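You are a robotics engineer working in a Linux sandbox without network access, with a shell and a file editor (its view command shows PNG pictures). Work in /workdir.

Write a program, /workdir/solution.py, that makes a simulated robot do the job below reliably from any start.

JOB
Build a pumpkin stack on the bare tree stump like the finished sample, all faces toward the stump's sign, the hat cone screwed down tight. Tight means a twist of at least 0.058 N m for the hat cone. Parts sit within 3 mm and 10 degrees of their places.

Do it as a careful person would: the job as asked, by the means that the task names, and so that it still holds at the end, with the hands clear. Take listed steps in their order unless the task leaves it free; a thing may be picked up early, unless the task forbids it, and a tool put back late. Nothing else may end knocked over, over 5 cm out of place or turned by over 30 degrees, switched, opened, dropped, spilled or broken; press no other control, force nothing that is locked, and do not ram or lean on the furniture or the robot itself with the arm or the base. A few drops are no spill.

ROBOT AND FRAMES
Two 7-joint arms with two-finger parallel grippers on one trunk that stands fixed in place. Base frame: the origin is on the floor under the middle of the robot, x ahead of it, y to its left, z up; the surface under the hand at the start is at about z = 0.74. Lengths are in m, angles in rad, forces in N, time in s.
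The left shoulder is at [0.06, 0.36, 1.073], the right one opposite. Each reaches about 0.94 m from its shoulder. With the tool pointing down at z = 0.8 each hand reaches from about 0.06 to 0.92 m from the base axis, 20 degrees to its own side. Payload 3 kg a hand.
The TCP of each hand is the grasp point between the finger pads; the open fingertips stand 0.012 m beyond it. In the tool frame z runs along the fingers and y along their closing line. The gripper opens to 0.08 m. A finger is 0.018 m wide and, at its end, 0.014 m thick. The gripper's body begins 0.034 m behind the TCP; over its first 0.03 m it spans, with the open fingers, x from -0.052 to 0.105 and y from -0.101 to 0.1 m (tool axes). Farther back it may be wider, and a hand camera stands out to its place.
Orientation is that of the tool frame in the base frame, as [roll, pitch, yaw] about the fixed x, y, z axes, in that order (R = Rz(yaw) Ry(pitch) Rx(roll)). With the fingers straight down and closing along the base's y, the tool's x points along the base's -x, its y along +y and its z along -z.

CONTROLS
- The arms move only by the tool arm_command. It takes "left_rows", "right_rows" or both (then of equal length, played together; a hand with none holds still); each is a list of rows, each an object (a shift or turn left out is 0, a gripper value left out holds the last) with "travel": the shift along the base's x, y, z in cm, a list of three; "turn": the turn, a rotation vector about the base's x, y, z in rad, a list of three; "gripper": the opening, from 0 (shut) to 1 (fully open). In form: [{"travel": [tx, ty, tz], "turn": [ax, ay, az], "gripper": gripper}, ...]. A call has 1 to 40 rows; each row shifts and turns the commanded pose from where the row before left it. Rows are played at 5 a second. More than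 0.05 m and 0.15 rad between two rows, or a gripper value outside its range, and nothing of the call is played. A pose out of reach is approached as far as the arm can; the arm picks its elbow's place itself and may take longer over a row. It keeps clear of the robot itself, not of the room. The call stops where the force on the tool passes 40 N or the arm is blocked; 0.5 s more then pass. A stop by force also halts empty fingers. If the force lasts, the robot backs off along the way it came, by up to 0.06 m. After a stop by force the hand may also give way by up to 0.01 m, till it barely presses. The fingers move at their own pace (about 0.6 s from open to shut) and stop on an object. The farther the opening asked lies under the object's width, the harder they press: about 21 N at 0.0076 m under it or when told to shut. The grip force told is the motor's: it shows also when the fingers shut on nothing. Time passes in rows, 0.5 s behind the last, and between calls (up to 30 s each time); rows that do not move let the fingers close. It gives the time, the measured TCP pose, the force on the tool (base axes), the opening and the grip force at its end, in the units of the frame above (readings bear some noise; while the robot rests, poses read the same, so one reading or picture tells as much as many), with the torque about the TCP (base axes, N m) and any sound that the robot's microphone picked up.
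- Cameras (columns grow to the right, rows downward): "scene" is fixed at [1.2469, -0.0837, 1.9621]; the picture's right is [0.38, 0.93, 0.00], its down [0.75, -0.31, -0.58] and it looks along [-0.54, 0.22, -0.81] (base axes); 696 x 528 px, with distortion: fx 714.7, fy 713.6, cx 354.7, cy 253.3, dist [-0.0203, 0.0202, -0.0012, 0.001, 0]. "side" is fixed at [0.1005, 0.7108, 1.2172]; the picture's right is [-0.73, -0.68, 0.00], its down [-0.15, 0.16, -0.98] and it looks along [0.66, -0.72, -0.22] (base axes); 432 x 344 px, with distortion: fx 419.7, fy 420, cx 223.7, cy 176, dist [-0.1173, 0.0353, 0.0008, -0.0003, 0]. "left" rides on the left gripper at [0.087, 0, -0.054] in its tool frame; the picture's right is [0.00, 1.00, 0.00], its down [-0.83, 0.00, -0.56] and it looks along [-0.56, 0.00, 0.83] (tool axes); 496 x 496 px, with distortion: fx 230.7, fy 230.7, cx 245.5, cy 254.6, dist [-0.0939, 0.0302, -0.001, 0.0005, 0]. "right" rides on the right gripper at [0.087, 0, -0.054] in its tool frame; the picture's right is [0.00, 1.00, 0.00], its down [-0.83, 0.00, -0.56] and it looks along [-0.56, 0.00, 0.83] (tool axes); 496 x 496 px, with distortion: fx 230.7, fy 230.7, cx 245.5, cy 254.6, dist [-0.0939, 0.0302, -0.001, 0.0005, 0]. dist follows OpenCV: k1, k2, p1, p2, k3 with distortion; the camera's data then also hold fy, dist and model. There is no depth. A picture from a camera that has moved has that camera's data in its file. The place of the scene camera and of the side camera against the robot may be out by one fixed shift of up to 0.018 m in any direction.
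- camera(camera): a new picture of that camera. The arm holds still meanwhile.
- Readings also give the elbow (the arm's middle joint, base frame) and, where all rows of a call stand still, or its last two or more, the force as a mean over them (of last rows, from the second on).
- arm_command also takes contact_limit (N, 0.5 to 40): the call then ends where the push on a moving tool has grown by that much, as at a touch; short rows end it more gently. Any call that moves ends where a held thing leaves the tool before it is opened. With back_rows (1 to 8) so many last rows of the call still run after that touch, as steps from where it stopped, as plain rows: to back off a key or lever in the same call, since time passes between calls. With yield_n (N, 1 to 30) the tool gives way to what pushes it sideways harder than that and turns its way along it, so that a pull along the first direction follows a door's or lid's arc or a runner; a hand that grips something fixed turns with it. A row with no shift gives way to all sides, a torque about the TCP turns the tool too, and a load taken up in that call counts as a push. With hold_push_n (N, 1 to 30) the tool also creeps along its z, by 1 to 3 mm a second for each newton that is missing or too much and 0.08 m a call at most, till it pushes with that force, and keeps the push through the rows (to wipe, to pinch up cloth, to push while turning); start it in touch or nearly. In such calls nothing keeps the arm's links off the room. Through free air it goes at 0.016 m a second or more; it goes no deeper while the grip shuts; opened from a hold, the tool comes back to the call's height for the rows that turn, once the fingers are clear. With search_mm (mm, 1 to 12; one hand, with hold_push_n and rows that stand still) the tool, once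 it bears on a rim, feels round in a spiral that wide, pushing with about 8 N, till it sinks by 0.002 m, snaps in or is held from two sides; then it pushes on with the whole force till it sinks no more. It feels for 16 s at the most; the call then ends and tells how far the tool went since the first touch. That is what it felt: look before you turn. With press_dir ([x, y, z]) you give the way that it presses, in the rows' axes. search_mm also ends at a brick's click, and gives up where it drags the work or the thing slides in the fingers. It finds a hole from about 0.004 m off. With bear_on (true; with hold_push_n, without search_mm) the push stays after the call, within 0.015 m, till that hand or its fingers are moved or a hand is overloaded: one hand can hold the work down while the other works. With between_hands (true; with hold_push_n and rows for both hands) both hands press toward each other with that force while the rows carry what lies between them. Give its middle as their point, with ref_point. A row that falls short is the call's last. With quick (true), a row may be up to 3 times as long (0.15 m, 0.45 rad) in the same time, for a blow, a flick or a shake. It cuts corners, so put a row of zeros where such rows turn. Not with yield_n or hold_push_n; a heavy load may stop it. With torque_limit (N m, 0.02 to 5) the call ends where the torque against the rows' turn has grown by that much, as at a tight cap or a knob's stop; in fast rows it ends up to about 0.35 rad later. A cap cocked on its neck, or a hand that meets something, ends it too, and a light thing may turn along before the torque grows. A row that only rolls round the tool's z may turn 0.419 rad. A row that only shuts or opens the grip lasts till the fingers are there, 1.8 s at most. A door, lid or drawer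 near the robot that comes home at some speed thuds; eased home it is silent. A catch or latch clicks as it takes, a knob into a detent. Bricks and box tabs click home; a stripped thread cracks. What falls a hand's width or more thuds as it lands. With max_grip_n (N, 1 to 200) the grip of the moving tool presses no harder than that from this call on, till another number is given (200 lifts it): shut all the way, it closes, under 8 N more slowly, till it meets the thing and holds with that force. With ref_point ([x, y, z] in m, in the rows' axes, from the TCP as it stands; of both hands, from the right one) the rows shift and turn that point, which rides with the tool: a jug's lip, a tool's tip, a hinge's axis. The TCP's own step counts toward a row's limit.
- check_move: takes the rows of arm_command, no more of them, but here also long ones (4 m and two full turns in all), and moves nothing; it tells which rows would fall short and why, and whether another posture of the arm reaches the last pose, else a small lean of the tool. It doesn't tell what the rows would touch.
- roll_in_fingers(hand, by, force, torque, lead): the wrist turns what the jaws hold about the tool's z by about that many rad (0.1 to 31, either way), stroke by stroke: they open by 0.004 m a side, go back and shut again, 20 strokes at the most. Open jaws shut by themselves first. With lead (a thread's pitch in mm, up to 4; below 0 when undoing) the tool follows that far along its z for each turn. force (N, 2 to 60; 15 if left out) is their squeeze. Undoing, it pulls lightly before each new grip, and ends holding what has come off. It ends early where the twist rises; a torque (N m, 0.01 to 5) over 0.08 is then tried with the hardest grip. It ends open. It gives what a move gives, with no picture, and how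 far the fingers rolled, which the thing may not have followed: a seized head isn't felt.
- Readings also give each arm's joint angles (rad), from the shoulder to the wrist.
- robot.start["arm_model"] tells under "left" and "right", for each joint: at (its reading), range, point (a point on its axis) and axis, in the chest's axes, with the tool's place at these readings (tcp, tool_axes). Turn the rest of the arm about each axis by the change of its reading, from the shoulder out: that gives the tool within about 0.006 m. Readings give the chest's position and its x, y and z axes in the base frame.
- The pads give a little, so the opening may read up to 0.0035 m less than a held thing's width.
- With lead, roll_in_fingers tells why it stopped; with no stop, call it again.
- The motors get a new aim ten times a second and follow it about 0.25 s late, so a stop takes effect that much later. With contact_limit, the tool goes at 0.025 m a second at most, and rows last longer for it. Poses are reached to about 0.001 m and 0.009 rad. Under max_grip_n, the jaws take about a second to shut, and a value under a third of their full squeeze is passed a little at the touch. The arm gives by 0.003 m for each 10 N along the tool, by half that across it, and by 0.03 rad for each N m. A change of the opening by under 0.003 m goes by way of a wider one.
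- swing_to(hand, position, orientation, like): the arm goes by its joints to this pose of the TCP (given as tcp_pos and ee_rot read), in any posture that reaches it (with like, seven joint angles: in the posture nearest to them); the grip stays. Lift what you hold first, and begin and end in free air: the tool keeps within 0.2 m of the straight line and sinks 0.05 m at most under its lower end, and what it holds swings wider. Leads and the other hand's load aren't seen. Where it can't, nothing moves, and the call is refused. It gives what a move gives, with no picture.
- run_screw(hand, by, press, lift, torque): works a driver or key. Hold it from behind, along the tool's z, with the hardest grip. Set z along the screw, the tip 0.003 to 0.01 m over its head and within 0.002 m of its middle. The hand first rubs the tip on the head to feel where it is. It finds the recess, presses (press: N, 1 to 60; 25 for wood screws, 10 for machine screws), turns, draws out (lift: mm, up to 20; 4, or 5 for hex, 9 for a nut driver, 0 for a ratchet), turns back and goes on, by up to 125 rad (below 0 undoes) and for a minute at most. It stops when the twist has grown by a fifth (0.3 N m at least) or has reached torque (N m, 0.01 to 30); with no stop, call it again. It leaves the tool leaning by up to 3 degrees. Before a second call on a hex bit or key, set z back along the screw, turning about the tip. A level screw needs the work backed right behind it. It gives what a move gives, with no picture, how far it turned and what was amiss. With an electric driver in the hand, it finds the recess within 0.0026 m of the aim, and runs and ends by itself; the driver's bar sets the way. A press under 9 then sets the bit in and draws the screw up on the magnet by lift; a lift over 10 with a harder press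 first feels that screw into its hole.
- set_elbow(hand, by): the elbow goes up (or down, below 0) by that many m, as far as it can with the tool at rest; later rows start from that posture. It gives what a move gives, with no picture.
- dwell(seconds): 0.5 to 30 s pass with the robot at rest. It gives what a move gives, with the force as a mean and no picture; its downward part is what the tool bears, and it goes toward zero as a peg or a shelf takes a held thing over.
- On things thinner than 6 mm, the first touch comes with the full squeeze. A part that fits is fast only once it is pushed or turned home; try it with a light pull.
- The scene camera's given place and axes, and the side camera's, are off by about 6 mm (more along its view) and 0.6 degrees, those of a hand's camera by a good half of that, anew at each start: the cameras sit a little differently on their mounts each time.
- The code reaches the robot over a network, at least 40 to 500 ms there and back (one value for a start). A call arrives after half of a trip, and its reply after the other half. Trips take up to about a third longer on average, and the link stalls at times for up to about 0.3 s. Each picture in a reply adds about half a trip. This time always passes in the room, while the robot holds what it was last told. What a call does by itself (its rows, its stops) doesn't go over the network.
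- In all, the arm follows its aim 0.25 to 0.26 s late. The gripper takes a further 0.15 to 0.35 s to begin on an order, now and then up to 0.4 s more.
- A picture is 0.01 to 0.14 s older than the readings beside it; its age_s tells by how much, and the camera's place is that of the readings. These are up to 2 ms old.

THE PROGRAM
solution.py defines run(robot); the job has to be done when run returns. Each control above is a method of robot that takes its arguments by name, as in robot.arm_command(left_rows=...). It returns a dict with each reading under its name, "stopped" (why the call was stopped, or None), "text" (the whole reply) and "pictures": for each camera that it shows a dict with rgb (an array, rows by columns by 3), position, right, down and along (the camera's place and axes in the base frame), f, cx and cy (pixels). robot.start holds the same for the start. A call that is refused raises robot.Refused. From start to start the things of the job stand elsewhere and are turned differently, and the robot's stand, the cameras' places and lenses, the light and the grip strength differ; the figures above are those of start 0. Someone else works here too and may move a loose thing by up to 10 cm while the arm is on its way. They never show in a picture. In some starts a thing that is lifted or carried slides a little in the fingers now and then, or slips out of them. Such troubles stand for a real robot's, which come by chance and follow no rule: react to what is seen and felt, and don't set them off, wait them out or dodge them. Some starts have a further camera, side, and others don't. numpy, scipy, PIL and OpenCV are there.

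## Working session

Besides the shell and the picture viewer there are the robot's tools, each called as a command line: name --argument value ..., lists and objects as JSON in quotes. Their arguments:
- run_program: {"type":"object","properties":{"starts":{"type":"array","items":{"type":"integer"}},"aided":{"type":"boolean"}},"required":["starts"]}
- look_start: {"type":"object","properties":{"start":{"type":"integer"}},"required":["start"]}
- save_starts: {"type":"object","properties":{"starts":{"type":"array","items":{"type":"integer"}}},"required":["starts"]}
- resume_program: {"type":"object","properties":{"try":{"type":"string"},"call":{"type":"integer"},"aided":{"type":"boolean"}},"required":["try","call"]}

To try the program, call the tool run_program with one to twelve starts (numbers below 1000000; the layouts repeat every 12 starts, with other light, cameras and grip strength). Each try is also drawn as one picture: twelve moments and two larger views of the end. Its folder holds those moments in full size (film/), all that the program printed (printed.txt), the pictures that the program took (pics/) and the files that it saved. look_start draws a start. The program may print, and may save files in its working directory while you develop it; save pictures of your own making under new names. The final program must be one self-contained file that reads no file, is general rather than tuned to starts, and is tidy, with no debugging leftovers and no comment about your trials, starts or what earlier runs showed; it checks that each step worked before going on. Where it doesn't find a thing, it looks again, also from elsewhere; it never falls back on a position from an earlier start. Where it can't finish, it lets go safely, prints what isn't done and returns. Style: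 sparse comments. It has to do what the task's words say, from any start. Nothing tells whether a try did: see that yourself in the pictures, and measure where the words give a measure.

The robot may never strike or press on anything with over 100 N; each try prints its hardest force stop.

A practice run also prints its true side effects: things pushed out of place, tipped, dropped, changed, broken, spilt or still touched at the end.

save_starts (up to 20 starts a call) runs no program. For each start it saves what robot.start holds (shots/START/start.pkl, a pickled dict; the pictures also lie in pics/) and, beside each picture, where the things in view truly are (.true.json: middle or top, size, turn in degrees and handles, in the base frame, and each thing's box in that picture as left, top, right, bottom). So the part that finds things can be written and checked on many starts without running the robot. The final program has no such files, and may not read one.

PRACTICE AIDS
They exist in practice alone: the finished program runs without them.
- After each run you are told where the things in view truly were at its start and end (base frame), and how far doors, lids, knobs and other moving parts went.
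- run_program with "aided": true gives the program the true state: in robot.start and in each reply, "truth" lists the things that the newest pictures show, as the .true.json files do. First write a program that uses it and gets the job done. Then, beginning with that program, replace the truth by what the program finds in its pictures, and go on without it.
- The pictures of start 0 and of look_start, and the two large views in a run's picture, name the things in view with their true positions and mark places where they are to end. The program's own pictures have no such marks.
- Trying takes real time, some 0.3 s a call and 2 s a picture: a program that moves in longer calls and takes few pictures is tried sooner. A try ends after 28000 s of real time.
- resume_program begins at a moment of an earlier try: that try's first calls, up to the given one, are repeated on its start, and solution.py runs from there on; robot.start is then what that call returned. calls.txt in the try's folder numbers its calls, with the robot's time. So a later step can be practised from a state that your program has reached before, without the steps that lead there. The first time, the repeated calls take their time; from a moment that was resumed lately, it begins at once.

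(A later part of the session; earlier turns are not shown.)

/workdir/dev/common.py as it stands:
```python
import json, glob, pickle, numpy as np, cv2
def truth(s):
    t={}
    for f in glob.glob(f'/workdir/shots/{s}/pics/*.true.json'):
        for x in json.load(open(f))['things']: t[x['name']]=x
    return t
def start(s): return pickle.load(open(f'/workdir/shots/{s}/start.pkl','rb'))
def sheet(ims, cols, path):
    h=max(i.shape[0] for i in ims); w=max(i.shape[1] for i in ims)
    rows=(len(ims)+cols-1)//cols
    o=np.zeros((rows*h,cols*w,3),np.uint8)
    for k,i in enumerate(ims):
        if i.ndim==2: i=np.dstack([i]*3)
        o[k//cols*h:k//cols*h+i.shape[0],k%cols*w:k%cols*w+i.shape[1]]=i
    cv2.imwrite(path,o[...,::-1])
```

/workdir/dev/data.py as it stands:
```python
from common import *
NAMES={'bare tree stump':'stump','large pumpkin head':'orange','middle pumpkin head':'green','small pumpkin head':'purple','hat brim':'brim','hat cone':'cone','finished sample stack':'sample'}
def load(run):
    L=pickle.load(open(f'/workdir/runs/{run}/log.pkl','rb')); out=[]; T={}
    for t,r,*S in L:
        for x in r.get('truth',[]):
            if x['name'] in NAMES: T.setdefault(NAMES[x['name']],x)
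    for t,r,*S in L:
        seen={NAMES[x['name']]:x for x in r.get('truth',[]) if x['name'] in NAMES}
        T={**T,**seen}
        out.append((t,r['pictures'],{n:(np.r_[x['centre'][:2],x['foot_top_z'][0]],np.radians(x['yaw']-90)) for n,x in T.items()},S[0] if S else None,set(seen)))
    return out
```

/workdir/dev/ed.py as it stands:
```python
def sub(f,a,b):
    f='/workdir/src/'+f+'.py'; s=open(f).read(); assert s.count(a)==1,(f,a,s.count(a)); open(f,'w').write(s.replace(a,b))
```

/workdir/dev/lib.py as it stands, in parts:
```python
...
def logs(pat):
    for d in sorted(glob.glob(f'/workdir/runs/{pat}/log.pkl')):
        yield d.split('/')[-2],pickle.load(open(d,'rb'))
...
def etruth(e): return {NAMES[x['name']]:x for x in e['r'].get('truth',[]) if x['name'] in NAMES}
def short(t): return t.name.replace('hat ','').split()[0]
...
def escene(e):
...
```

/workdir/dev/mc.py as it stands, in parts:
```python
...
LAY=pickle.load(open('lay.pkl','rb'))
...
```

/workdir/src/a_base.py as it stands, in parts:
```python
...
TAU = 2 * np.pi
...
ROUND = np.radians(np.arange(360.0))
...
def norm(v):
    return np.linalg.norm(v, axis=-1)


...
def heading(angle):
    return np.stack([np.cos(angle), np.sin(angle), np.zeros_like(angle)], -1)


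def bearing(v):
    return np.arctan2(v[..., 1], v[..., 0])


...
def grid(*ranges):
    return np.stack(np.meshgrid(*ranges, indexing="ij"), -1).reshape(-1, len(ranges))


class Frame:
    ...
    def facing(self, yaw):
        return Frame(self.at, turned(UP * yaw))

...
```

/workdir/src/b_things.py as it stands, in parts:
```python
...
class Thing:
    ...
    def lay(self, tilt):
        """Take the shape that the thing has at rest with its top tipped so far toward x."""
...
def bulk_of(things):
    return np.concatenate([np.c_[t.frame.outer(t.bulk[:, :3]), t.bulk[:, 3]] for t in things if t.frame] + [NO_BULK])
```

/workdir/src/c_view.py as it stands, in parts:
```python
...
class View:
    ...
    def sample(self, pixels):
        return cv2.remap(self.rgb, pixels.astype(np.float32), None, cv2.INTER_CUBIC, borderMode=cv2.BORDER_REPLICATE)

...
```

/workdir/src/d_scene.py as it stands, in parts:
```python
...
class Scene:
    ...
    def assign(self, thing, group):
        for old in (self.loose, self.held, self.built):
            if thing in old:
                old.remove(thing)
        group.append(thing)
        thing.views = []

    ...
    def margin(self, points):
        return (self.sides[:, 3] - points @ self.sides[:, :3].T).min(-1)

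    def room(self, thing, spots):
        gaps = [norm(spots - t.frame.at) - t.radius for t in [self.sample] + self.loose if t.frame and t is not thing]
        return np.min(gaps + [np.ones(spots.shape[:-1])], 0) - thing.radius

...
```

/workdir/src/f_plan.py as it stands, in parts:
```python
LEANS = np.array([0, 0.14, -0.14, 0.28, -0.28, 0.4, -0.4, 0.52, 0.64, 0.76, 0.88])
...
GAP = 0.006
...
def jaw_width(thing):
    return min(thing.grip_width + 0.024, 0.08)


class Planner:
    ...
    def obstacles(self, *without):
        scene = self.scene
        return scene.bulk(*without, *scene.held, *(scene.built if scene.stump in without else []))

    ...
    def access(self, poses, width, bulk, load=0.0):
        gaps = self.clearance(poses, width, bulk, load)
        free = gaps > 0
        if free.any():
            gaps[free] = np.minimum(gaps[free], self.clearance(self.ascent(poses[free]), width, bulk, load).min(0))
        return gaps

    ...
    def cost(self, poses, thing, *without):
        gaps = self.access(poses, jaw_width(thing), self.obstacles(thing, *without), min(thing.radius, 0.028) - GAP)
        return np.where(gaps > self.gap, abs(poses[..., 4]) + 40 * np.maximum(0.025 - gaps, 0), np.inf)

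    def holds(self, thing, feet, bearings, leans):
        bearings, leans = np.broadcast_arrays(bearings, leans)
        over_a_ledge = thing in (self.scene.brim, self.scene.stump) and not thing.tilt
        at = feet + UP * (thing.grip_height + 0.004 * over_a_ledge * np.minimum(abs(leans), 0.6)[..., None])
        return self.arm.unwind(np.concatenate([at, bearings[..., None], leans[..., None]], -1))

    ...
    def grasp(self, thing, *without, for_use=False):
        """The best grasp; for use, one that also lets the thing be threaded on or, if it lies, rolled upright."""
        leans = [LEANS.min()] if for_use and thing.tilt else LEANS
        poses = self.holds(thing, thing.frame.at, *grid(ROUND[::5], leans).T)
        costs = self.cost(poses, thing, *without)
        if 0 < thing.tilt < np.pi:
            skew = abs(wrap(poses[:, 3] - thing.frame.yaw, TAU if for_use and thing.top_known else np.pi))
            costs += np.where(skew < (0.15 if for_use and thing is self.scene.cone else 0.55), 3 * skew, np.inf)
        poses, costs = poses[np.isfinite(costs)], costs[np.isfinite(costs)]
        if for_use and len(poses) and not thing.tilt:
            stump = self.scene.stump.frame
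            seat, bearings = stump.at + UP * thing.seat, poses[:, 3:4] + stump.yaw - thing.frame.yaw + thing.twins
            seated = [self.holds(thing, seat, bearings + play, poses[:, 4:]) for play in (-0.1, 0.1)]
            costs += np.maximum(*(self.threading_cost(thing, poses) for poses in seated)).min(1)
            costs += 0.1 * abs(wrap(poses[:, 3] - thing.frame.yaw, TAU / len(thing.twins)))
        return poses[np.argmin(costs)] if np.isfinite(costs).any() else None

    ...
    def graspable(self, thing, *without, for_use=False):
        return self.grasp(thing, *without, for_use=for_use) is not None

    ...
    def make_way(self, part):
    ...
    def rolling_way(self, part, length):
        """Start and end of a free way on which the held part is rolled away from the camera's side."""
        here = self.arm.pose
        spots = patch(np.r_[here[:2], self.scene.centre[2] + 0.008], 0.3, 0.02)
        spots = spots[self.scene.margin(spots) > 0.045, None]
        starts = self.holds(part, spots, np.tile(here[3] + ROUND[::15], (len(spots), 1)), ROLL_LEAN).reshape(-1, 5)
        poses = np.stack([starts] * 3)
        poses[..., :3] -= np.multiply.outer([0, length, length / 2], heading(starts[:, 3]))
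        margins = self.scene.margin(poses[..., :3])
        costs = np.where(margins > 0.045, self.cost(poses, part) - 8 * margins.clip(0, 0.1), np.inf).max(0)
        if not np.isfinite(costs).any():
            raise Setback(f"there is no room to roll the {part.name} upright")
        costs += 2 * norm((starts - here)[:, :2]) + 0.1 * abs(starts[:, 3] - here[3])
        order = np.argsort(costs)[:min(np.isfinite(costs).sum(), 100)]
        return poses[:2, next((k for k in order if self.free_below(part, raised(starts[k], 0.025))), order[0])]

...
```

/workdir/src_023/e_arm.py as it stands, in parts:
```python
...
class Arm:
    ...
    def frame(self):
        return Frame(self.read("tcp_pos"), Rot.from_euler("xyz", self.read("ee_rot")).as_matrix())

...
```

run_program --starts '[60,61,62,63,64,65,66,67,68,69,70,71]'

```text
start 60: the program ran to its end; ended at 483 s after 219 calls; force stops 0; side effects: none; picture: runs/023_start60/film.png
truly, at the start (base frame, m): bare tree stump middle [0.744, 0.213, 0.959], turned -123.0 degrees; large pumpkin head middle [0.902, 0.217, 0.9], turned -137.0 degrees; middle pumpkin head middle [0.673, 0.132, 0.897], turned 96.0 degrees; small pumpkin head middle [0.65, 0.344, 0.894], turned -156.0 degrees; hat brim middle [0.589, 0.278, 0.887], turned -142.0 degrees; hat cone middle [0.822, 0.123, 0.905], turned 122.0 degrees; notebook middle [0.449, 0.59, 0.886], turned 135.0 degrees; finished sample stack middle [0.799, 0.41, 0.979], turned -45.0 degrees
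truly, at the end (base frame, m): bare tree stump middle [0.714, 0.29, 0.959], turned -120.0 degrees; large pumpkin head middle [0.714, 0.291, 0.93], turned -120.0 degrees; middle pumpkin head middle [0.714, 0.29, 0.967], turned -120.0 degrees; small pumpkin head middle [0.715, 0.29, 0.998], turned -120.0 degrees; hat brim middle [0.714, 0.29, 1.02], turned -121.0 degrees; hat cone middle [0.714, 0.29, 1.052], turned 102.0 degrees; finished sample stack middle [0.799, 0.41, 0.979], turned -45.0 degrees
truly, parts that move: top white drawer tower drawer slides from 0 (shut) to 304 (open) mm: 0 at the start, 0 to 0 on the way, 0 at the end; second white drawer tower drawer slides from 0 (shut) to 304 (open) mm: 0 at the start, 0 to 0 on the way, 0 at the end; top drawer slides from 0 (shut) to 304 (open) mm: 0 at the start, 0 to 0 on the way, 0 at the end
The stack is built; the hat cone held against a twist of 0.12 N m.

start 61: the program ran to its end; ended at 542 s after 238 calls; force stops 0; side effects: none; picture: runs/023_start61/film.png
truly, at the start (base frame, m): bare tree stump middle [0.737, 0.268, 0.959], turned -47.0 degrees; large pumpkin head middle [0.658, 0.344, 0.9], turned -113.0 degrees; middle pumpkin head middle [0.783, 0.113, 0.897], turned 137.0 degrees; small pumpkin head middle [0.729, 0.057, 0.894], turned -132.0 degrees; hat brim middle [0.633, 0.191, 0.887], turned -12.0 degrees; hat cone middle [0.884, 0.297, 0.905], turned -84.0 degrees; notebook middle [0.449, 0.59, 0.886], turned 135.0 degrees; finished sample stack middle [0.799, 0.41, 0.979], turned -45.0 degrees
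truly, at the end (base frame, m): bare tree stump middle [0.724, 0.281, 0.959], turned -41.0 degrees; large pumpkin head middle [0.724, 0.281, 0.93], turned -41.0 degrees; middle pumpkin head middle [0.724, 0.281, 0.967], turned -41.0 degrees; small pumpkin head middle [0.724, 0.281, 0.998], turned -42.0 degrees; hat brim middle [0.724, 0.281, 1.02], turned -42.0 degrees; hat cone middle [0.724, 0.281, 1.052], turned -118.0 degrees; finished sample stack middle [0.799, 0.41, 0.979], turned -45.0 degrees
truly, parts that move: top white drawer tower drawer slides from 0 (shut) to 304 (open) mm: 0 at the start, 0 to 0 on the way, 0 at the end; top drawer slides from 0 (shut) to 304 (open) mm: 0 at the start, 0 to 0 on the way, 0 at the end; second white drawer tower drawer slides from 0 (shut) to 304 (open) mm: 0 at the start, 0 to 0 on the way, 0 at the end
The stack is built; the hat cone held against a twist of 0.13 N m.

start 62: the program ran to its end; ended at 511 s after 214 calls; force stops 0; side effects: none; picture: runs/023_start62/film.png
truly, at the start (base frame, m): bare tree stump middle [0.481, -0.368, 0.959], turned -122.0 degrees; large pumpkin head middle [0.592, -0.214, 0.9], turned 106.0 degrees; middle pumpkin head middle [0.464, -0.477, 0.897], turned -179.0 degrees; small pumpkin head middle [0.659, -0.393, 0.894], turned 174.0 degrees; hat brim middle [0.467, -0.215, 0.887], turned 146.0 degrees; hat cone middle [0.552, -0.475, 0.905], turned -179.0 degrees; notebook middle [0.585, 0.1, 0.886], turned 90.0 degrees; finished sample stack middle [0.705, -0.275, 0.979], turned -90.0 degrees
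truly, at the end (base frame, m): bare tree stump middle [0.482, -0.367, 0.959], turned -120.0 degrees; large pumpkin head middle [0.482, -0.367, 0.93], turned -120.0 degrees; middle pumpkin head middle [0.482, -0.367, 0.967], turned -119.0 degrees; small pumpkin head middle [0.482, -0.367, 0.998], turned -119.0 degrees; hat brim middle [0.482, -0.367, 1.02], turned 149.0 degrees; hat cone middle [0.482, -0.367, 1.052], turned 161.0 degrees; finished sample stack middle [0.705, -0.275, 0.979], turned -90.0 degrees
truly, parts that move: top drawer slides from 0 (shut) to 304 (open) mm: 0 at the start, 0 to 0 on the way, 0 at the end; top white drawer tower drawer slides from 0 (shut) to 304 (open) mm: 0 at the start, 0 to 0 on the way, 0 at the end; second white drawer tower drawer slides from 0 (shut) to 304 (open) mm: 0 at the start, 0 to 0 on the way, 0 at the end
The stack is built; the hat cone held against a twist of 0.12 N m.

start 63: the program ran to its end; ended at 540 s after 223 calls; force stops 0; side effects: none; picture: runs/023_start63/film.png
truly, at the start (base frame, m): bare tree stump middle [0.565, -0.363, 0.959], turned -82.0 degrees; large pumpkin head middle [0.572, -0.22, 0.9], turned -88.0 degrees; middle pumpkin head middle [0.653, -0.257, 0.897], turned 139.0 degrees; small pumpkin head middle [0.466, -0.392, 0.894], turned -125.0 degrees; hat brim middle [0.557, -0.477, 0.887], turned -175.0 degrees; hat cone middle [0.7, -0.415, 0.905], turned -19.0 degrees; notebook middle [0.635, 0.1, 0.886], turned 90.0 degrees
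truly, at the end (base frame, m): bare tree stump middle [0.567, -0.361, 0.959], turned -77.0 degrees; large pumpkin head middle [0.567, -0.361, 0.93], turned -77.0 degrees; middle pumpkin head middle [0.567, -0.361, 0.967], turned -77.0 degrees; small pumpkin head middle [0.567, -0.361, 0.998], turned -77.0 degrees; hat brim middle [0.567, -0.362, 1.02], turned -168.0 degrees; hat cone middle [0.567, -0.361, 1.052], turned -27.0 degrees; finished sample stack middle [0.755, -0.275, 0.979], turned -90.0 degrees
truly, parts that move: top white drawer tower drawer slides from 0 (shut) to 304 (open) mm: 0 at the start, 0 to 0 on the way, 0 at the end; top drawer slides from 0 (shut) to 304 (open) mm: 0 at the start, 0 to 0 on the way, 0 at the end; second white drawer tower drawer slides from 0 (shut) to 304 (open) mm: 0 at the start, 0 to 0 on the way, 0 at the end
The stack is built; the hat cone held against a twist of 0.13 N m.

start 64: the program ran to its end; ended at 294 s after 121 calls; force stops 0; side effects: none; picture: runs/023_start64/film.png
truly, at the start (base frame, m): bare tree stump middle [0.638, 0.159, 0.959], turned -128.0 degrees; large pumpkin head middle [0.636, 0.362, 0.9], turned -135.0 degrees; middle pumpkin head middle [0.734, 0.044, 0.897], turned 38.0 degrees; small pumpkin head middle [0.83, 0.145, 0.894], turned -35.0 degrees; hat brim middle [0.716, 0.258, 0.887], turned -142.0 degrees; hat cone middle [0.903, 0.235, 0.905], turned 37.0 degrees; finished sample stack middle [0.764, 0.375, 0.979], turned -45.0 degrees; notebook middle [0.414, 0.555, 0.886], turned 135.0 degrees
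truly, at the end (base frame, m): bare tree stump middle [0.638, 0.159, 0.959], turned -128.0 degrees; large pumpkin head middle [0.694, 0.347, 0.9], turned -10.0 degrees; middle pumpkin head middle [0.734, 0.044, 0.897], turned 38.0 degrees; small pumpkin head middle [0.83, 0.145, 0.894], turned -35.0 degrees; hat brim middle [0.716, 0.258, 0.887], turned -142.0 degrees; hat cone middle [0.903, 0.235, 0.905], turned 37.0 degrees; finished sample stack middle [0.764, 0.375, 0.979], turned -45.0 degrees
truly, parts that move: top drawer slides from 0 (shut) to 304 (open) mm: 0 at the start, 0 to 0 on the way, 0 at the end; top white drawer tower drawer slides from 0 (shut) to 304 (open) mm: 0 at the start, 0 to 0 on the way, 0 at the end; second white drawer tower drawer slides from 0 (shut) to 304 (open) mm: 0 at the start, 0 to 0 on the way, 0 at the end
Setback: the fingers have lost their hold.
Setback: the fingers have lost their hold.
Setback: the orange pumpkin cannot be reached.
Setback: the orange pumpkin cannot be reached.
Setback: the orange pumpkin cannot be reached.
Setback: the orange pumpkin cannot be reached.
Setback: the orange pumpkin cannot be reached.
Setback: the orange pumpkin cannot be reached.
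Setback: the orange pumpkin cannot be reached.
Setback: the orange pumpkin cannot be reached.
Setback: the orange pumpkin cannot be reached.
Setback: the orange pumpkin cannot be reached.
Setback: the orange pumpkin cannot be reached.
Setback: the orange pumpkin cannot be reached.
Setback: the orange pumpkin cannot be reached.
Setback: the orange pumpkin cannot be reached.
Setback: the orange pumpkin cannot be reached.
Setback: the orange pumpkin cannot be reached.
Setback: the orange pumpkin cannot be reached.
Setback: the orange pumpkin cannot be reached.
Setback: the orange pumpkin cannot be reached.
Setback: the orange pumpkin cannot be reached.
Setback: the orange pumpkin cannot be reached.
Setback: the orange pumpkin cannot be reached.
Not done: orange pumpkin, green pumpkin, purple pumpkin, hat brim, hat cone (the orange pumpkin could not be put in its place).

start 65: the program ran to its end; ended at 528 s after 229 calls; force stops 0; side effects: none; picture: runs/023_start65/film.png
truly, at the start (base frame, m): bare tree stump middle [0.541, -0.318, 0.959], turned -81.0 degrees; large pumpkin head middle [0.577, -0.169, 0.9], turned -65.0 degrees; middle pumpkin head middle [0.45, -0.433, 0.897], turned -32.0 degrees; small pumpkin head middle [0.451, -0.171, 0.894], turned 180.0 degrees; hat brim middle [0.57, -0.428, 0.887], turned -72.0 degrees; hat cone middle [0.443, -0.231, 0.905], turned -36.0 degrees; finished sample stack middle [0.705, -0.225, 0.979], turned -90.0 degrees; notebook middle [0.585, 0.15, 0.886], turned 90.0 degrees
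truly, at the end (base frame, m): bare tree stump middle [0.541, -0.318, 0.959], turned -80.0 degrees; large pumpkin head middle [0.541, -0.318, 0.93], turned -80.0 degrees; middle pumpkin head middle [0.541, -0.318, 0.967], turned -80.0 degrees; small pumpkin head middle [0.541, -0.318, 0.998], turned -80.0 degrees; hat brim middle [0.541, -0.318, 1.02], turned -80.0 degrees; hat cone middle [0.541, -0.318, 1.052], turned -43.0 degrees; finished sample stack middle [0.705, -0.225, 0.979], turned -90.0 degrees
truly, parts that move: top white drawer tower drawer slides from 0 (shut) to 304 (open) mm: 0 at the start, 0 to 0 on the way, 0 at the end; top drawer slides from 0 (shut) to 304 (open) mm: 0 at the start, 0 to 0 on the way, 0 at the end; second white drawer tower drawer slides from 0 (shut) to 304 (open) mm: 0 at the start, 0 to 0 on the way, 0 at the end
Setback: the orange pumpkin is not where it was.
The stack is built; the hat cone held against a twist of 0.12 N m.

start 66: the program ran to its end; ended at 483 s after 215 calls; force stops 0; side effects: none; picture: runs/023_start66/film.png
truly, at the start (base frame, m): bare tree stump middle [0.629, 0.159, 0.959], turned -99.0 degrees; large pumpkin head middle [0.836, 0.228, 0.9], turned -173.0 degrees; middle pumpkin head middle [0.668, 0.369, 0.897], turned -135.0 degrees; small pumpkin head middle [0.704, 0.268, 0.894], turned 20.0 degrees; hat brim middle [0.782, 0.112, 0.887], turned 104.0 degrees; hat cone middle [0.922, 0.301, 0.905], turned 116.0 degrees; notebook middle [0.449, 0.59, 0.886], turned 135.0 degrees; finished sample stack middle [0.799, 0.41, 0.979], turned -45.0 degrees
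truly, at the end (base frame, m): bare tree stump middle [0.631, 0.158, 0.959], turned -99.0 degrees; large pumpkin head middle [0.631, 0.159, 0.93], turned -99.0 degrees; middle pumpkin head middle [0.631, 0.158, 0.967], turned -99.0 degrees; small pumpkin head middle [0.63, 0.158, 0.998], turned -100.0 degrees; hat brim middle [0.631, 0.158, 1.02], turned 80.0 degrees; hat cone middle [0.631, 0.158, 1.052], turned 87.0 degrees; finished sample stack middle [0.799, 0.41, 0.979], turned -45.0 degrees
truly, parts that move: top white drawer tower drawer slides from 0 (shut) to 304 (open) mm: 0 at the start, 0 to 0 on the way, 0 at the end; second white drawer tower drawer slides from 0 (shut) to 304 (open) mm: 0 at the start, 0 to 0 on the way, 0 at the end; top drawer slides from 0 (shut) to 304 (open) mm: 0 at the start, 0 to 0 on the way, 0 at the end
The stack is built; the hat cone held against a twist of 0.12 N m.

start 67: the program ran to its end; ended at 531 s after 242 calls; force stops 0; side effects: none; picture: runs/023_start67/film.png
truly, at the start (base frame, m): bare tree stump middle [0.646, 0.158, 0.959], turned 87.0 degrees; large pumpkin head middle [0.566, 0.267, 0.9], turned 89.0 degrees; middle pumpkin head middle [0.776, 0.102, 0.897], turned -24.0 degrees; small pumpkin head middle [0.753, 0.21, 0.894], turned 62.0 degrees; hat brim middle [0.83, 0.271, 0.887], turned -51.0 degrees; hat cone middle [0.918, 0.249, 0.905], turned -28.0 degrees; notebook middle [0.414, 0.555, 0.886], turned 135.0 degrees; finished sample stack middle [0.764, 0.375, 0.979], turned -45.0 degrees
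truly, at the end (base frame, m): bare tree stump middle [0.634, 0.143, 0.959], turned 89.0 degrees; large pumpkin head middle [0.634, 0.143, 0.93], turned 88.0 degrees; middle pumpkin head middle [0.633, 0.143, 0.967], turned 88.0 degrees; small pumpkin head middle [0.633, 0.144, 0.998], turned 88.0 degrees; hat brim middle [0.633, 0.143, 1.02], turned -92.0 degrees; hat cone middle [0.634, 0.143, 1.052], turned -50.0 degrees; finished sample stack middle [0.764, 0.375, 0.979], turned -45.0 degrees
truly, parts that move: top white drawer tower drawer slides from 0 (shut) to 304 (open) mm: 0 at the start, 0 to 0 on the way, 0 at the end; top drawer slides from 0 (shut) to 304 (open) mm: 0 at the start, 0 to 0 on the way, 0 at the end; second white drawer tower drawer slides from 0 (shut) to 304 (open) mm: 0 at the start, 0 to 0 on the way, 0 at the end
The stack is built; the hat cone held against a twist of 0.12 N m.

start 68: the program ran to its end; ended at 666 s after 290 calls; force stops 0; side effects: none; picture: runs/023_start68/film.png
truly, at the start (base frame, m): bare tree stump middle [0.851, 0.274, 0.959], turned -22.0 degrees; large pumpkin head middle [0.649, 0.371, 0.9], turned -42.0 degrees; middle pumpkin head middle [0.648, 0.269, 0.897], turned -53.0 degrees; small pumpkin head middle [0.595, 0.317, 0.894], turned -29.0 degrees; hat brim middle [0.789, 0.173, 0.887], turned -136.0 degrees; hat cone middle [0.716, 0.394, 0.905], turned 126.0 degrees; notebook middle [0.484, 0.626, 0.886], turned 135.0 degrees; finished sample stack middle [0.834, 0.445, 0.979], turned -45.0 degrees
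truly, at the end (base frame, m): bare tree stump middle [0.854, 0.273, 0.959], turned -26.0 degrees; large pumpkin head middle [0.854, 0.273, 0.93], turned -26.0 degrees; middle pumpkin head middle [0.854, 0.274, 0.967], turned -27.0 degrees; small pumpkin head middle [0.854, 0.273, 0.998], turned -27.0 degrees; hat brim middle [0.855, 0.273, 1.02], turned 153.0 degrees; hat cone middle [0.854, 0.273, 1.052], turned 47.0 degrees; finished sample stack middle [0.834, 0.445, 0.979], turned -45.0 degrees
truly, parts that move: top drawer slides from 0 (shut) to 304 (open) mm: 0 at the start, 0 to 0 on the way, 0 at the end; top white drawer tower drawer slides from 0 (shut) to 304 (open) mm: 0 at the start, 0 to 0 on the way, 0 at the end; second white drawer tower drawer slides from 0 (shut) to 304 (open) mm: 0 at the start, 0 to 0 on the way, 0 at the end
The stack is built; the hat cone held against a twist of 0.12 N m.

start 69: the program ran to its end; ended at 573 s after 240 calls; force stops 0; side effects: none; picture: runs/023_start69/film.png
truly, at the start (base frame, m): bare tree stump middle [0.746, 0.257, 0.959], turned -48.0 degrees; large pumpkin head middle [0.65, 0.349, 0.9], turned -126.0 degrees; middle pumpkin head middle [0.727, 0.115, 0.897], turned 108.0 degrees; small pumpkin head middle [0.585, 0.263, 0.894], turned -100.0 degrees; hat brim middle [0.879, 0.319, 0.887], turned -125.0 degrees; hat cone middle [0.809, 0.175, 0.905], turned 46.0 degrees; finished sample stack middle [0.764, 0.445, 0.979], turned -45.0 degrees; notebook middle [0.414, 0.626, 0.886], turned 135.0 degrees
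truly, at the end (base frame, m): bare tree stump middle [0.72, 0.269, 0.959], turned -45.0 degrees; large pumpkin head middle [0.719, 0.269, 0.93], turned -45.0 degrees; middle pumpkin head middle [0.719, 0.269, 0.967], turned -45.0 degrees; small pumpkin head middle [0.719, 0.269, 0.998], turned -45.0 degrees; hat brim middle [0.719, 0.269, 1.02], turned -135.0 degrees; hat cone middle [0.72, 0.269, 1.052], turned 9.0 degrees; finished sample stack middle [0.764, 0.445, 0.979], turned -45.0 degrees
truly, parts that move: top white drawer tower drawer slides from 0 (shut) to 304 (open) mm: 0 at the start, 0 to 0 on the way, 0 at the end; top drawer slides from 0 (shut) to 304 (open) mm: 0 at the start, 0 to 0 on the way, 0 at the end; second white drawer tower drawer slides from 0 (shut) to 304 (open) mm: 0 at the start, 0 to 0 on the way, 0 at the end
The stack is built; the hat cone held against a twist of 0.12 N m.

start 70: the program ran to its end; ended at 575 s after 240 calls; force stops 0; side effects: none; picture: runs/023_start70/film.png
truly, at the start (base frame, m): bare tree stump middle [0.529, -0.333, 0.959], turned 82.0 degrees; large pumpkin head middle [0.567, -0.219, 0.9], turned -48.0 degrees; middle pumpkin head middle [0.655, -0.32, 0.897], turned 172.0 degrees; small pumpkin head middle [0.46, -0.225, 0.894], turned 168.0 degrees; hat brim middle [0.674, -0.437, 0.887], turned 85.0 degrees; hat cone middle [0.658, -0.253, 0.905], turned 5.0 degrees; notebook middle [0.635, 0.15, 0.886], turned 90.0 degrees; finished sample stack middle [0.755, -0.225, 0.979], turned -90.0 degrees
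truly, at the end (base frame, m): bare tree stump middle [0.531, -0.337, 0.959], turned 89.0 degrees; large pumpkin head middle [0.531, -0.337, 0.93], turned 92.0 degrees; middle pumpkin head middle [0.531, -0.338, 0.967], turned 89.0 degrees; small pumpkin head middle [0.531, -0.337, 0.998], turned 92.0 degrees; hat brim middle [0.531, -0.338, 1.02], turned 89.0 degrees; hat cone middle [0.531, -0.337, 1.052], turned -16.0 degrees; finished sample stack middle [0.755, -0.225, 0.979], turned -90.0 degrees
truly, parts that move: top white drawer tower drawer slides from 0 (shut) to 304 (open) mm: 0 at the start, 0 to 0 on the way, 0 at the end; top drawer slides from 0 (shut) to 304 (open) mm: 0 at the start, 0 to 0 on the way, 0 at the end; second white drawer tower drawer slides from 0 (shut) to 304 (open) mm: 0 at the start, 0 to 0 on the way, 0 at the end
The stack is built; the hat cone held against a twist of 0.13 N m.

start 71: the program ran to its end; ended at 560 s after 225 calls; force stops 0; side effects: none; picture: runs/023_start71/film.png
truly, at the start (base frame, m): bare tree stump middle [0.514, -0.337, 0.959], turned 91.0 degrees; large pumpkin head middle [0.433, -0.206, 0.9], turned 30.0 degrees; middle pumpkin head middle [0.554, -0.237, 0.897], turned -172.0 degrees; small pumpkin head middle [0.689, -0.399, 0.894], turned 30.0 degrees; hat brim middle [0.496, -0.436, 0.887], turned -2.0 degrees; hat cone middle [0.424, -0.279, 0.905], turned 7.0 degrees; notebook middle [0.585, 0.15, 0.886], turned 90.0 degrees
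truly, at the end (base frame, m): bare tree stump middle [0.608, -0.335, 0.959], turned 91.0 degrees; large pumpkin head middle [0.608, -0.335, 0.93], turned 90.0 degrees; middle pumpkin head middle [0.608, -0.335, 0.967], turned 90.0 degrees; small pumpkin head middle [0.608, -0.335, 0.998], turned 90.0 degrees; hat brim middle [0.608, -0.335, 1.02], turned 0.0 degrees; hat cone middle [0.608, -0.335, 1.052], turned -11.0 degrees; finished sample stack middle [0.705, -0.225, 0.979], turned -90.0 degrees
truly, parts that move: top white drawer tower drawer slides from 0 (shut) to 304 (open) mm: 0 at the start, 0 to 0 on the way, 0 at the end; top drawer slides from 0 (shut) to 304 (open) mm: 0 at the start, 0 to 0 on the way, 0 at the end; second white drawer tower drawer slides from 0 (shut) to 304 (open) mm: 0 at the start, 0 to 0 on the way, 0 at the end
The stack is built; the hat cone held against a twist of 0.12 N m.
```

View /workdir/runs/023_start64/film.png

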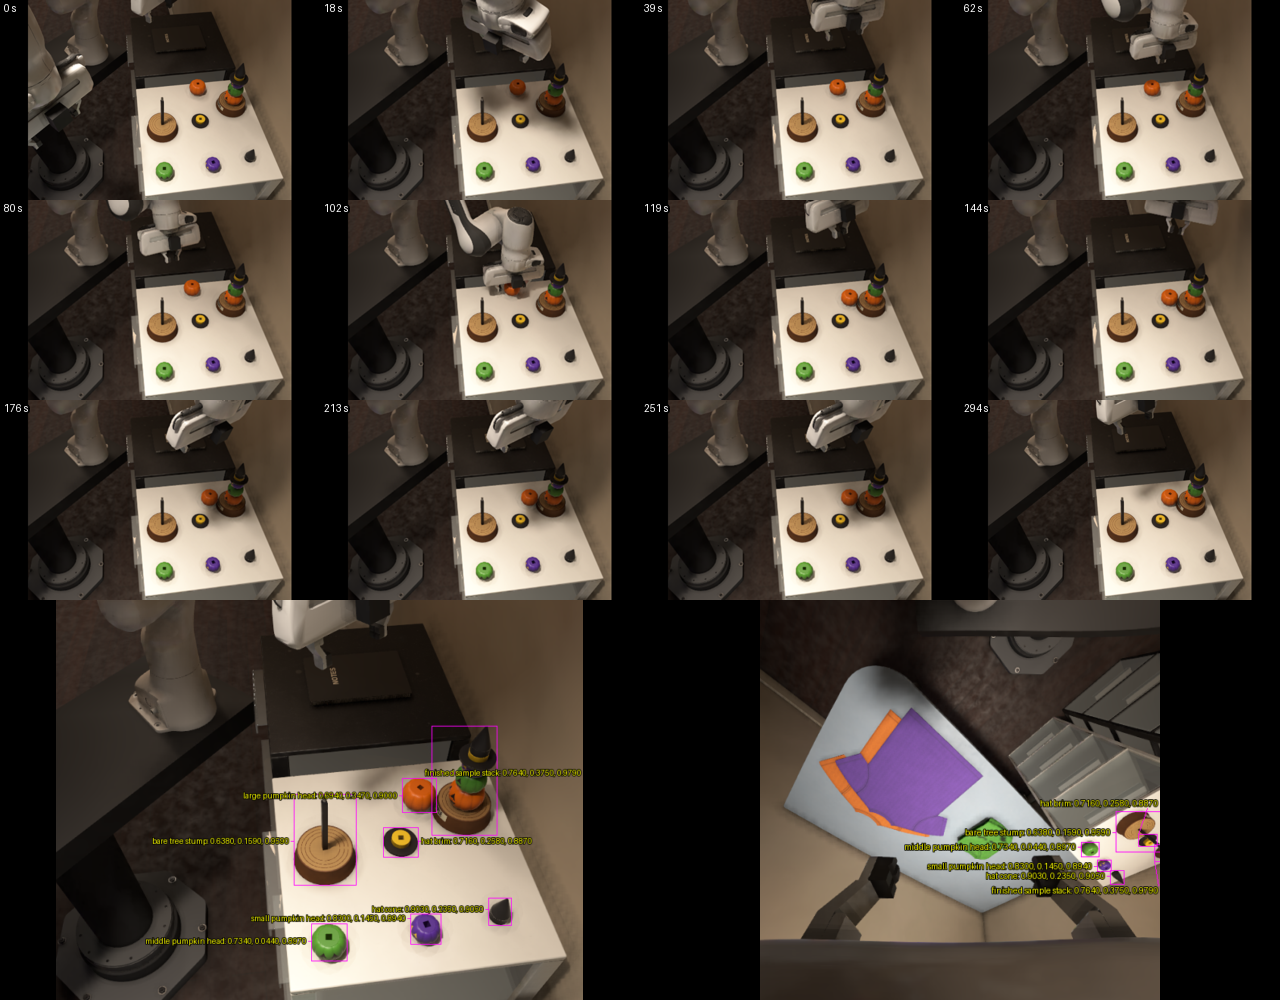

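```bash
cd /workdir; ls runs/023_start64/pics | tr '\n' ' '; sed -n 1,60p runs/023_start64/calls.txt | cut -c1-110 | head -5; cat dev/mc3.py
```

```text
000_left.json 000_left.png 000_right.json 000_right.png 000_scene.json 000_scene.png 000_side.json 000_side.png 005_left.json 005_left.png 008_left.json 008_left.png 011_left.json 011_left.png 014_left.json 014_left.png 017_left.json 017_left.png 020_left.json 020_left.png 024_left.json 024_left.png 036_left.json 036_left.png 039_left.json 039_left.png 042_left.json 042_left.png 046_left.json 046_left.png 050_left.json 050_left.png 061_left.json 061_left.png 064_left.json 064_left.png 067_left.json 067_left.png 071_left.json 071_left.png 074_left.json 074_left.png 076_left.json 076_left.png 080_left.json 080_left.png 084_left.json 084_left.png 087_left.json 087_left.png 091_left.json 091_left.png 094_left.json 094_left.png 098_left.json 098_left.png 101_left.json 101_left.png 105_left.json 105_left.png 108_left.json 108_left.png 112_left.json 112_left.png 115_left.json 115_left.png 119_left.json 119_left.png 122_left.json 122_left.png 126_left.json 126_left.png 129_left.json 129_left.png 133_left.json 133_left.png 136_left.json 136_left.png 140_left.json 140_left.png 143_left.json 143_left.png 146_left.json 146_left.png 150_left.json 150_left.png 1 4.1 s arm_command
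2 5.2 s arm_command
3 8.2 s arm_command
4 8.5 s camera
5 11.9 s arm_command
from mc import *
def case3(seed):
    R=np.random.default_rng(seed); name,e=LAY[seed%len(LAY)]
    sc,v,P=escene(e); k=int(R.integers(5)); t=sc.parts[k]
    if sc.sides[1,3]+sc.sides[3,3]>.43: sc.sides=sc.sides.copy(); sc.sides[1,3]-=.056
    for p in sc.parts[:k]: sc.assign(p,sc.built)
    for _ in range(1000):
        at=t.frame.at+heading(R.uniform(0,TAU))*R.uniform(.0,.08)
        if sc.margin(at)>.01 and sc.room(t,at[None])[0]>0.002: break
    t.frame=Frame(at).facing(R.uniform(0,TAU)); t.lay(R.choice(list(t.tumbles)+[np.pi]*(k<3))); t.top_known=k>2 or R.random()<.6
    return name,sc,P,t
for seed in eval(sys.argv[1]):
    t0=time.time(); name,sc,P,part=case3(seed); steps=[]; home=sc.stump.frame.at
    try:
        for _ in range(5):
            if P.graspable(part,for_use=True): break
            thing,g,place=P.make_way(part); steps.append(short(thing)+(f'{norm(place.at-home)*100:.0f}' if thing is sc.stump else '')); thing.frame=place
        else: steps.append('LOOP')
        sc.assign(part,sc.held); w=P.rolling_way(part,.048*(part is sc.brim))
    except Setback as s: steps.append('FAIL '+str(s))
    print(seed,name,short(part),round(np.degrees(part.tilt)),steps,f'{time.time()-t0:.0f}s',flush=True)
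```

```bash
cd /workdir/dev; head -30 mc.py; cat > mc4.py <<'E'
from mc import *
def case4(seed):
    R=np.random.default_rng(seed); name,e=LAY[seed%len(LAY)]
    sc,v,P=escene(e); k=int(R.choice([0,0,0,1,1,2,2,3,4])); t=sc.parts[k]
    if sc.sides[1,3]+sc.sides[3,3]>.43: sc.sides=sc.sides.copy(); sc.sides[1,3]-=.056
    for p in sc.parts[:k]: sc.assign(p,sc.built)
    while True:
        at=t.frame.at+(sc.stump.frame.at-t.frame.at)*max(R.uniform(-1,1),0)
        if sc.room(t,at[None])[0]<0: continue
        d=heading(R.uniform(0,TAU))*.001
        for _ in range(int(R.exponential(60))):
            if sc.room(t,(at+d)[None])[0]<-.003 or (at+d)@sc.wall[:3]>sc.wall[3]-t.radius: break
            at=at+d
        if sc.margin(at)>.005: break
    t.frame=Frame(at).facing(R.uniform(0,TAU)); t.lay(R.choice([0,0]+list(t.tumbles)+[np.pi,1.99]*(k<3))); t.top_known=k>2 or R.random()<.7 or not t.tilt
    return name,sc,P,t
if __name__=='__main__':
  for seed in eval(sys.argv[1]):
    t0=time.time(); name,sc,P,part=case4(seed); steps=[]; home=sc.stump.frame.at; at=part.frame.at
    info=f'wall {sc.wall[3]-at@sc.wall[:3]:.3f} sample {norm(at-sc.sample.frame.at):.3f} stump {norm(at-home):.3f} room {sc.room(part,at[None])[0]:.3f} reach {norm((at-P.arm.shoulder)[:2]):.2f}'
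    try:
        for _ in range(6):
            if P.graspable(part,for_use=True): break
            thing,g,place=P.make_way(part); steps.append(short(thing)+(f'{norm(place.at-home)*100:.0f}' if thing is sc.stump else '')); thing.frame=place
        else: steps.append('LOOP')
    except Setback as s: steps.append('FAIL')
    print(seed,name[4:],short(part),round(np.degrees(part.tilt)),steps,info,f'{time.time()-t0:.0f}s',flush=True)
E
export OMP_NUM_THREADS=1; (timeout 550 python mc4.py 'range(0,150)' > m1.txt &  timeout 550 python mc4.py 'range(150,300)' > m2.txt; wait); cat m1.txt m2.txt | wc -l; grep -c "FAIL\|LOOP" m1.txt m2.txt
```

```text
from lib import *
import sys,time,os
if not os.path.exists('lay.pkl'):
    out=[]
    for name,L in list(logs('012_*'))+list(logs('013_*')):
        es=[e for e in L if 'frames' in e and e['sides'] is not None]
        e=dict(es[0]); T={}
        for x in L[:e['n']]:
            for k,v in etruth(x).items(): T.setdefault(k,v)
        e['frames']={k:(np.r_[x['centre'][:2],e['centre'][2]],turned(UP*np.radians(x['yaw']-90))) for k,x in T.items()}
        if len(T)==7: out.append((name,e))
    pickle.dump(out,open('lay.pkl','wb'))
LAY=pickle.load(open('lay.pkl','rb'))
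def simulate(sc,P):
    steps=[]; home=sc.stump.frame.at
    for part in sc.parts:
        for _ in range(5):
            if P.grasp(part,for_use=True) is not None: break
            try: thing,g,place=P.make_way(part)
            except Setback as s: return steps+['FAIL '+short(part)]
            steps.append(short(thing)+(f'{norm(place.at-home)*100:.0f}' if thing is sc.stump else '')); thing.frame=place
        else: return steps+['LOOP '+short(part)]
        sc.assign(part,sc.built)
    try: s=P.stroke(); 
    except Setback: return steps+['FAIL stroke']
    if s[0,3]-s[1,3]<1.2 or abs(s[0,4])>.3: steps.append(f'stroke {s[0,3]-s[1,3]:.1f} lean {s[0,4]}')
    return steps
def case(seed):
    R=np.random.default_rng(seed); name,e=LAY[seed%len(LAY)]
    sc,v,P=escene(e); t=sc.loose[R.integers(6)]
300
m1.txt:13
m2.txt:18
```

```bash
cd /workdir/dev; cat > e6.py <<'E'
from ed import *
sub('f_plan','''        gaps = self.access(poses, jaw_width(thing), self.obstacles(thing, *without), min(thing.radius, 0.028) - GAP)
''','''        gaps = self.access(poses, jaw_width(thing), self.obstacles(thing, *without))
''')
sub('f_plan','''        margins = self.scene.margin(poses[..., :3])
''','''        margins = np.minimum(self.scene.margin(poses[..., :3]), self.scene.room(part, poses[..., :3]) + 0.03)
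''')
E
python e6.py; F=$(cat m1.txt m2.txt | grep "FAIL\|LOOP" | cut -d' ' -f1 | tr '\n' ','); echo $F > fails.txt; export OMP_NUM_THREADS=1; (python mc4.py "[$F][::2]" > m3.txt & python mc4.py "[$F][1::2]" > m4.txt; wait); cat m3.txt m4.txt | grep "FAIL\|LOOP"
```

```text
13 start37 cone 109 ['FAIL'] wall 0.063 sample 0.160 stump 0.203 room 0.096 reach 0.87 0s
46 start46 green 114 ['FAIL'] wall 0.200 sample 0.122 stump 0.129 room -0.002 reach 0.59 9s
60 start36 orange 0 ['FAIL'] wall 0.057 sample 0.262 stump 0.270 room 0.184 reach 0.96 1s
106 start34 green 114 ['FAIL'] wall 0.148 sample 0.071 stump 0.184 room -0.003 reach 0.65 1s
118 start46 green 114 ['FAIL'] wall 0.188 sample 0.113 stump 0.140 room -0.003 reach 0.61 9s
135 start39 green 90 ['FAIL'] wall 0.166 sample 0.071 stump 0.145 room -0.003 reach 0.63 1s
183 start39 cone 109 ['FAIL'] wall 0.099 sample 0.065 stump 0.187 room 0.001 reach 0.69 0s
226 start34 cone 109 ['FAIL'] wall 0.036 sample 0.140 stump 0.286 room 0.076 reach 0.75 0s
242 start26 purple 0 ['FAIL'] wall 0.091 sample 0.067 stump 0.230 room -0.003 reach 0.65 0s
257 start41 purple 180 ['FAIL'] wall 0.152 sample 0.067 stump 0.122 room -0.003 reach 0.60 0s
15 start39 cone 109 ['FAIL'] wall 0.061 sample 0.119 stump 0.226 room 0.055 reach 0.73 0s
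120 start24 orange 114 ['FAIL'] wall 0.086 sample 0.136 stump 0.191 room 0.058 reach 0.84 72s
196 start28 orange 114 ['FAIL'] wall 0.298 sample 0.205 stump 0.075 room -0.003 reach 0.57 51s
222 start30 green 66 ['FAIL'] wall 0.331 sample 0.239 stump 0.072 room -0.002 reach 0.60 26s
237 start45 brim 0 ['FAIL'] wall 0.029 sample 0.144 stump 0.211 room 0.067 reach 0.84 0s
```

```bash
cd /workdir/dev; cat > t27.py <<'E'
from lib import *
import sys
for pat in sys.argv[1:]:
  for name,L in logs(pat):
    if not isinstance(L[0],dict): continue
    for i,e in enumerate(L):
        if e['r'].get('stopped') and 'left the tool' in e['r']['stopped']:
            s=[s for s in('left','right') if s+'_rows' in e['kw']][0]; p=np.array(e['r'][s+'_tcp_pos']); p0=np.array(L[i-1]['r'].get(s+'_tcp_pos',p))
            T=etruth(L[i-1]); 
            if not T: continue
            k=min(T,key=lambda k:norm(T[k]['centre']-p0))
            after=[etruth(x).get(k) for x in L[i+1:i+5]]; after=[a for a in after if a]
            a=after[-1] if after else None
            print(name,e['n'],k,'z',round(p[2]-.88,2),'moved in hand',round(norm((p-p0)[:2]),2),'->',a and (round(norm((a['centre']-p)[:2]),3),a['tilt'],a['centre'][2]))
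E
python t27.py '008*' '011*' '012*' '013*' '014*' '015*' '016*' '020*' '022*'
```

```text
008_start10 26 orange z 0.16 moved in hand 0.0 -> (np.float64(0.101), 180, 0.9)
011_start23 37 sample z 0.25 moved in hand 0.0 -> (np.float64(0.204), 0, 0.979)
012_start24 129 brim z 0.18 moved in hand 0.0 -> (np.float64(0.005), 0, 0.887)
012_start25 19 orange z 0.15 moved in hand 0.0 -> (np.float64(0.007), 0, 0.9)
012_start32 19 orange z 0.16 moved in hand 0.0 -> (np.float64(0.047), 0, 0.9)
012_start32 616 cone z 0.16 moved in hand 0.0 -> (np.float64(0.022), 0, 1.052)
012_start35 126 brim z 0.16 moved in hand 0.0 -> (np.float64(0.002), 0, 0.887)
013_start38 23 orange z 0.25 moved in hand 0.05 -> (np.float64(0.034), 90, 0.908)
013_start45 27 orange z 0.13 moved in hand 0.0 -> (np.float64(0.01), 0, 0.9)
016_start0 99 purple z 0.25 moved in hand 0.0 -> (np.float64(0.002), 0, 0.894)
020_start48 28 orange z 0.11 moved in hand 0.0 -> (np.float64(0.008), 0, 0.9)
020_start51 19 orange z 0.25 moved in hand 0.1 -> (np.float64(0.108), 180, 0.9)
020_start51 123 orange z 0.25 moved in hand 0.01 -> (np.float64(0.686), 0, 0.02)
020_start55 85 purple z 0.16 moved in hand 0.0 -> (np.float64(0.081), 180, 0.894)
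020_start55 155 purple z 0.25 moved in hand 0.0 -> (np.float64(0.142), 0, 0.894)
020_start55 193 purple z 0.25 moved in hand 0.04 -> (np.float64(0.015), 0, 0.894)
020_start57 43 orange z 0.12 moved in hand 0.0 -> (np.float64(0.023), 0, 0.9)
022_start1 23 orange z 0.17 moved in hand 0.0 -> (np.float64(0.003), 0, 0.9)
022_start55 131 green z 0.05 moved in hand 0.0 -> None
```

```bash
cd /workdir/dev; cat > e7.py <<'E'
from ed import *
sub('f_plan','''            costs += np.where(skew < (0.15 if for_use and thing is self.scene.cone else 0.55), 3 * skew, np.inf)
''','''            to_shift, to_roll = (0.8, 0.15) if thing is self.scene.cone else (np.pi, 0.55)
            costs += np.where(skew < (to_roll if for_use else to_shift), 3 * skew, np.inf)
''')
E
python e7.py; F=$(cat fails.txt); export OMP_NUM_THREADS=1; (python mc4.py "[$F][::2]" > m3.txt & python mc4.py "[$F][1::2]" > m4.txt; wait); cat m3.txt m4.txt | grep "FAIL\|LOOP"; cat > t28.py <<'E'
from mc4 import *
for seed in eval(sys.argv[1]):
    name,sc,P,t=case4(seed)
    poses=P.holds(t,t.frame.at,*grid(ROUND[::5],LEANS).T)
    g=P.access(poses,jaw_width(t),P.obstacles(t)); k=g.argmax()
    g2=P.access(poses,jaw_width(t),bulk_of([sc.sample])); k2=g2.argmax()
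    print(seed,short(t),round(g[k]*1e3,1),poses[k,3:].round(2),'sample only',round(g2[k2]*1e3,1),poses[k2,3:].round(2),'to sample',bearing(sc.sample.frame.at-t.frame.at).round(2))
E
python t28.py "[13,60,106,135,183,226,242,257,15,237]"
```

```text
13 start37 cone 109 ['FAIL'] wall 0.063 sample 0.160 stump 0.203 room 0.096 reach 0.87 0s
60 start36 orange 0 ['FAIL'] wall 0.057 sample 0.262 stump 0.270 room 0.184 reach 0.96 1s
183 start39 cone 109 ['FAIL'] wall 0.099 sample 0.065 stump 0.187 room 0.001 reach 0.69 0s
226 start34 cone 109 ['FAIL'] wall 0.036 sample 0.140 stump 0.286 room 0.076 reach 0.75 0s
242 start26 purple 0 ['FAIL'] wall 0.091 sample 0.067 stump 0.230 room -0.003 reach 0.65 0s
257 start41 purple 180 ['FAIL'] wall 0.152 sample 0.067 stump 0.122 room -0.003 reach 0.60 0s
15 start39 cone 109 ['FAIL'] wall 0.061 sample 0.119 stump 0.226 room 0.055 reach 0.73 0s
237 start45 brim 0 ['FAIL'] wall 0.029 sample 0.144 stump 0.211 room 0.067 reach 0.84 0s
13 cone -24.6 [ 3.05 -0.4 ] sample only 5.3 [0.79 0.76] to sample 2.56
60 orange -1000.0 [0. 0.] sample only -1000.0 [0. 0.] to sample 2.51
106 green 1.0 [ 3.49 -0.28] sample only 12.2 [ 3.93 -0.4 ] to sample 0.75
135 green 6.0 [ 3.23 -0.28] sample only 6.0 [ 3.23 -0.28] to sample 0.06
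183 cone -3.3 [1.31 0.88] sample only -3.3 [1.31 0.88] to sample 1.51
226 cone -0.7 [ 3.4 -0.4] sample only -0.7 [ 3.4 -0.4] to sample 2.01
242 purple -5.6 [1.31 0.88] sample only -5.6 [1.31 0.88] to sample 1.64
257 purple -4.6 [ 4.19 -0.28] sample only 3.7 [ 3.75 -0.28] to sample 0.6
15 cone -1.3 [2.88 0.  ] sample only -1.3 [2.88 0.  ] to sample 1.86
237 brim -11.6 [ 3.84 -0.28] sample only -5.7 [ 4.01 -0.4 ] to sample 2.82
```

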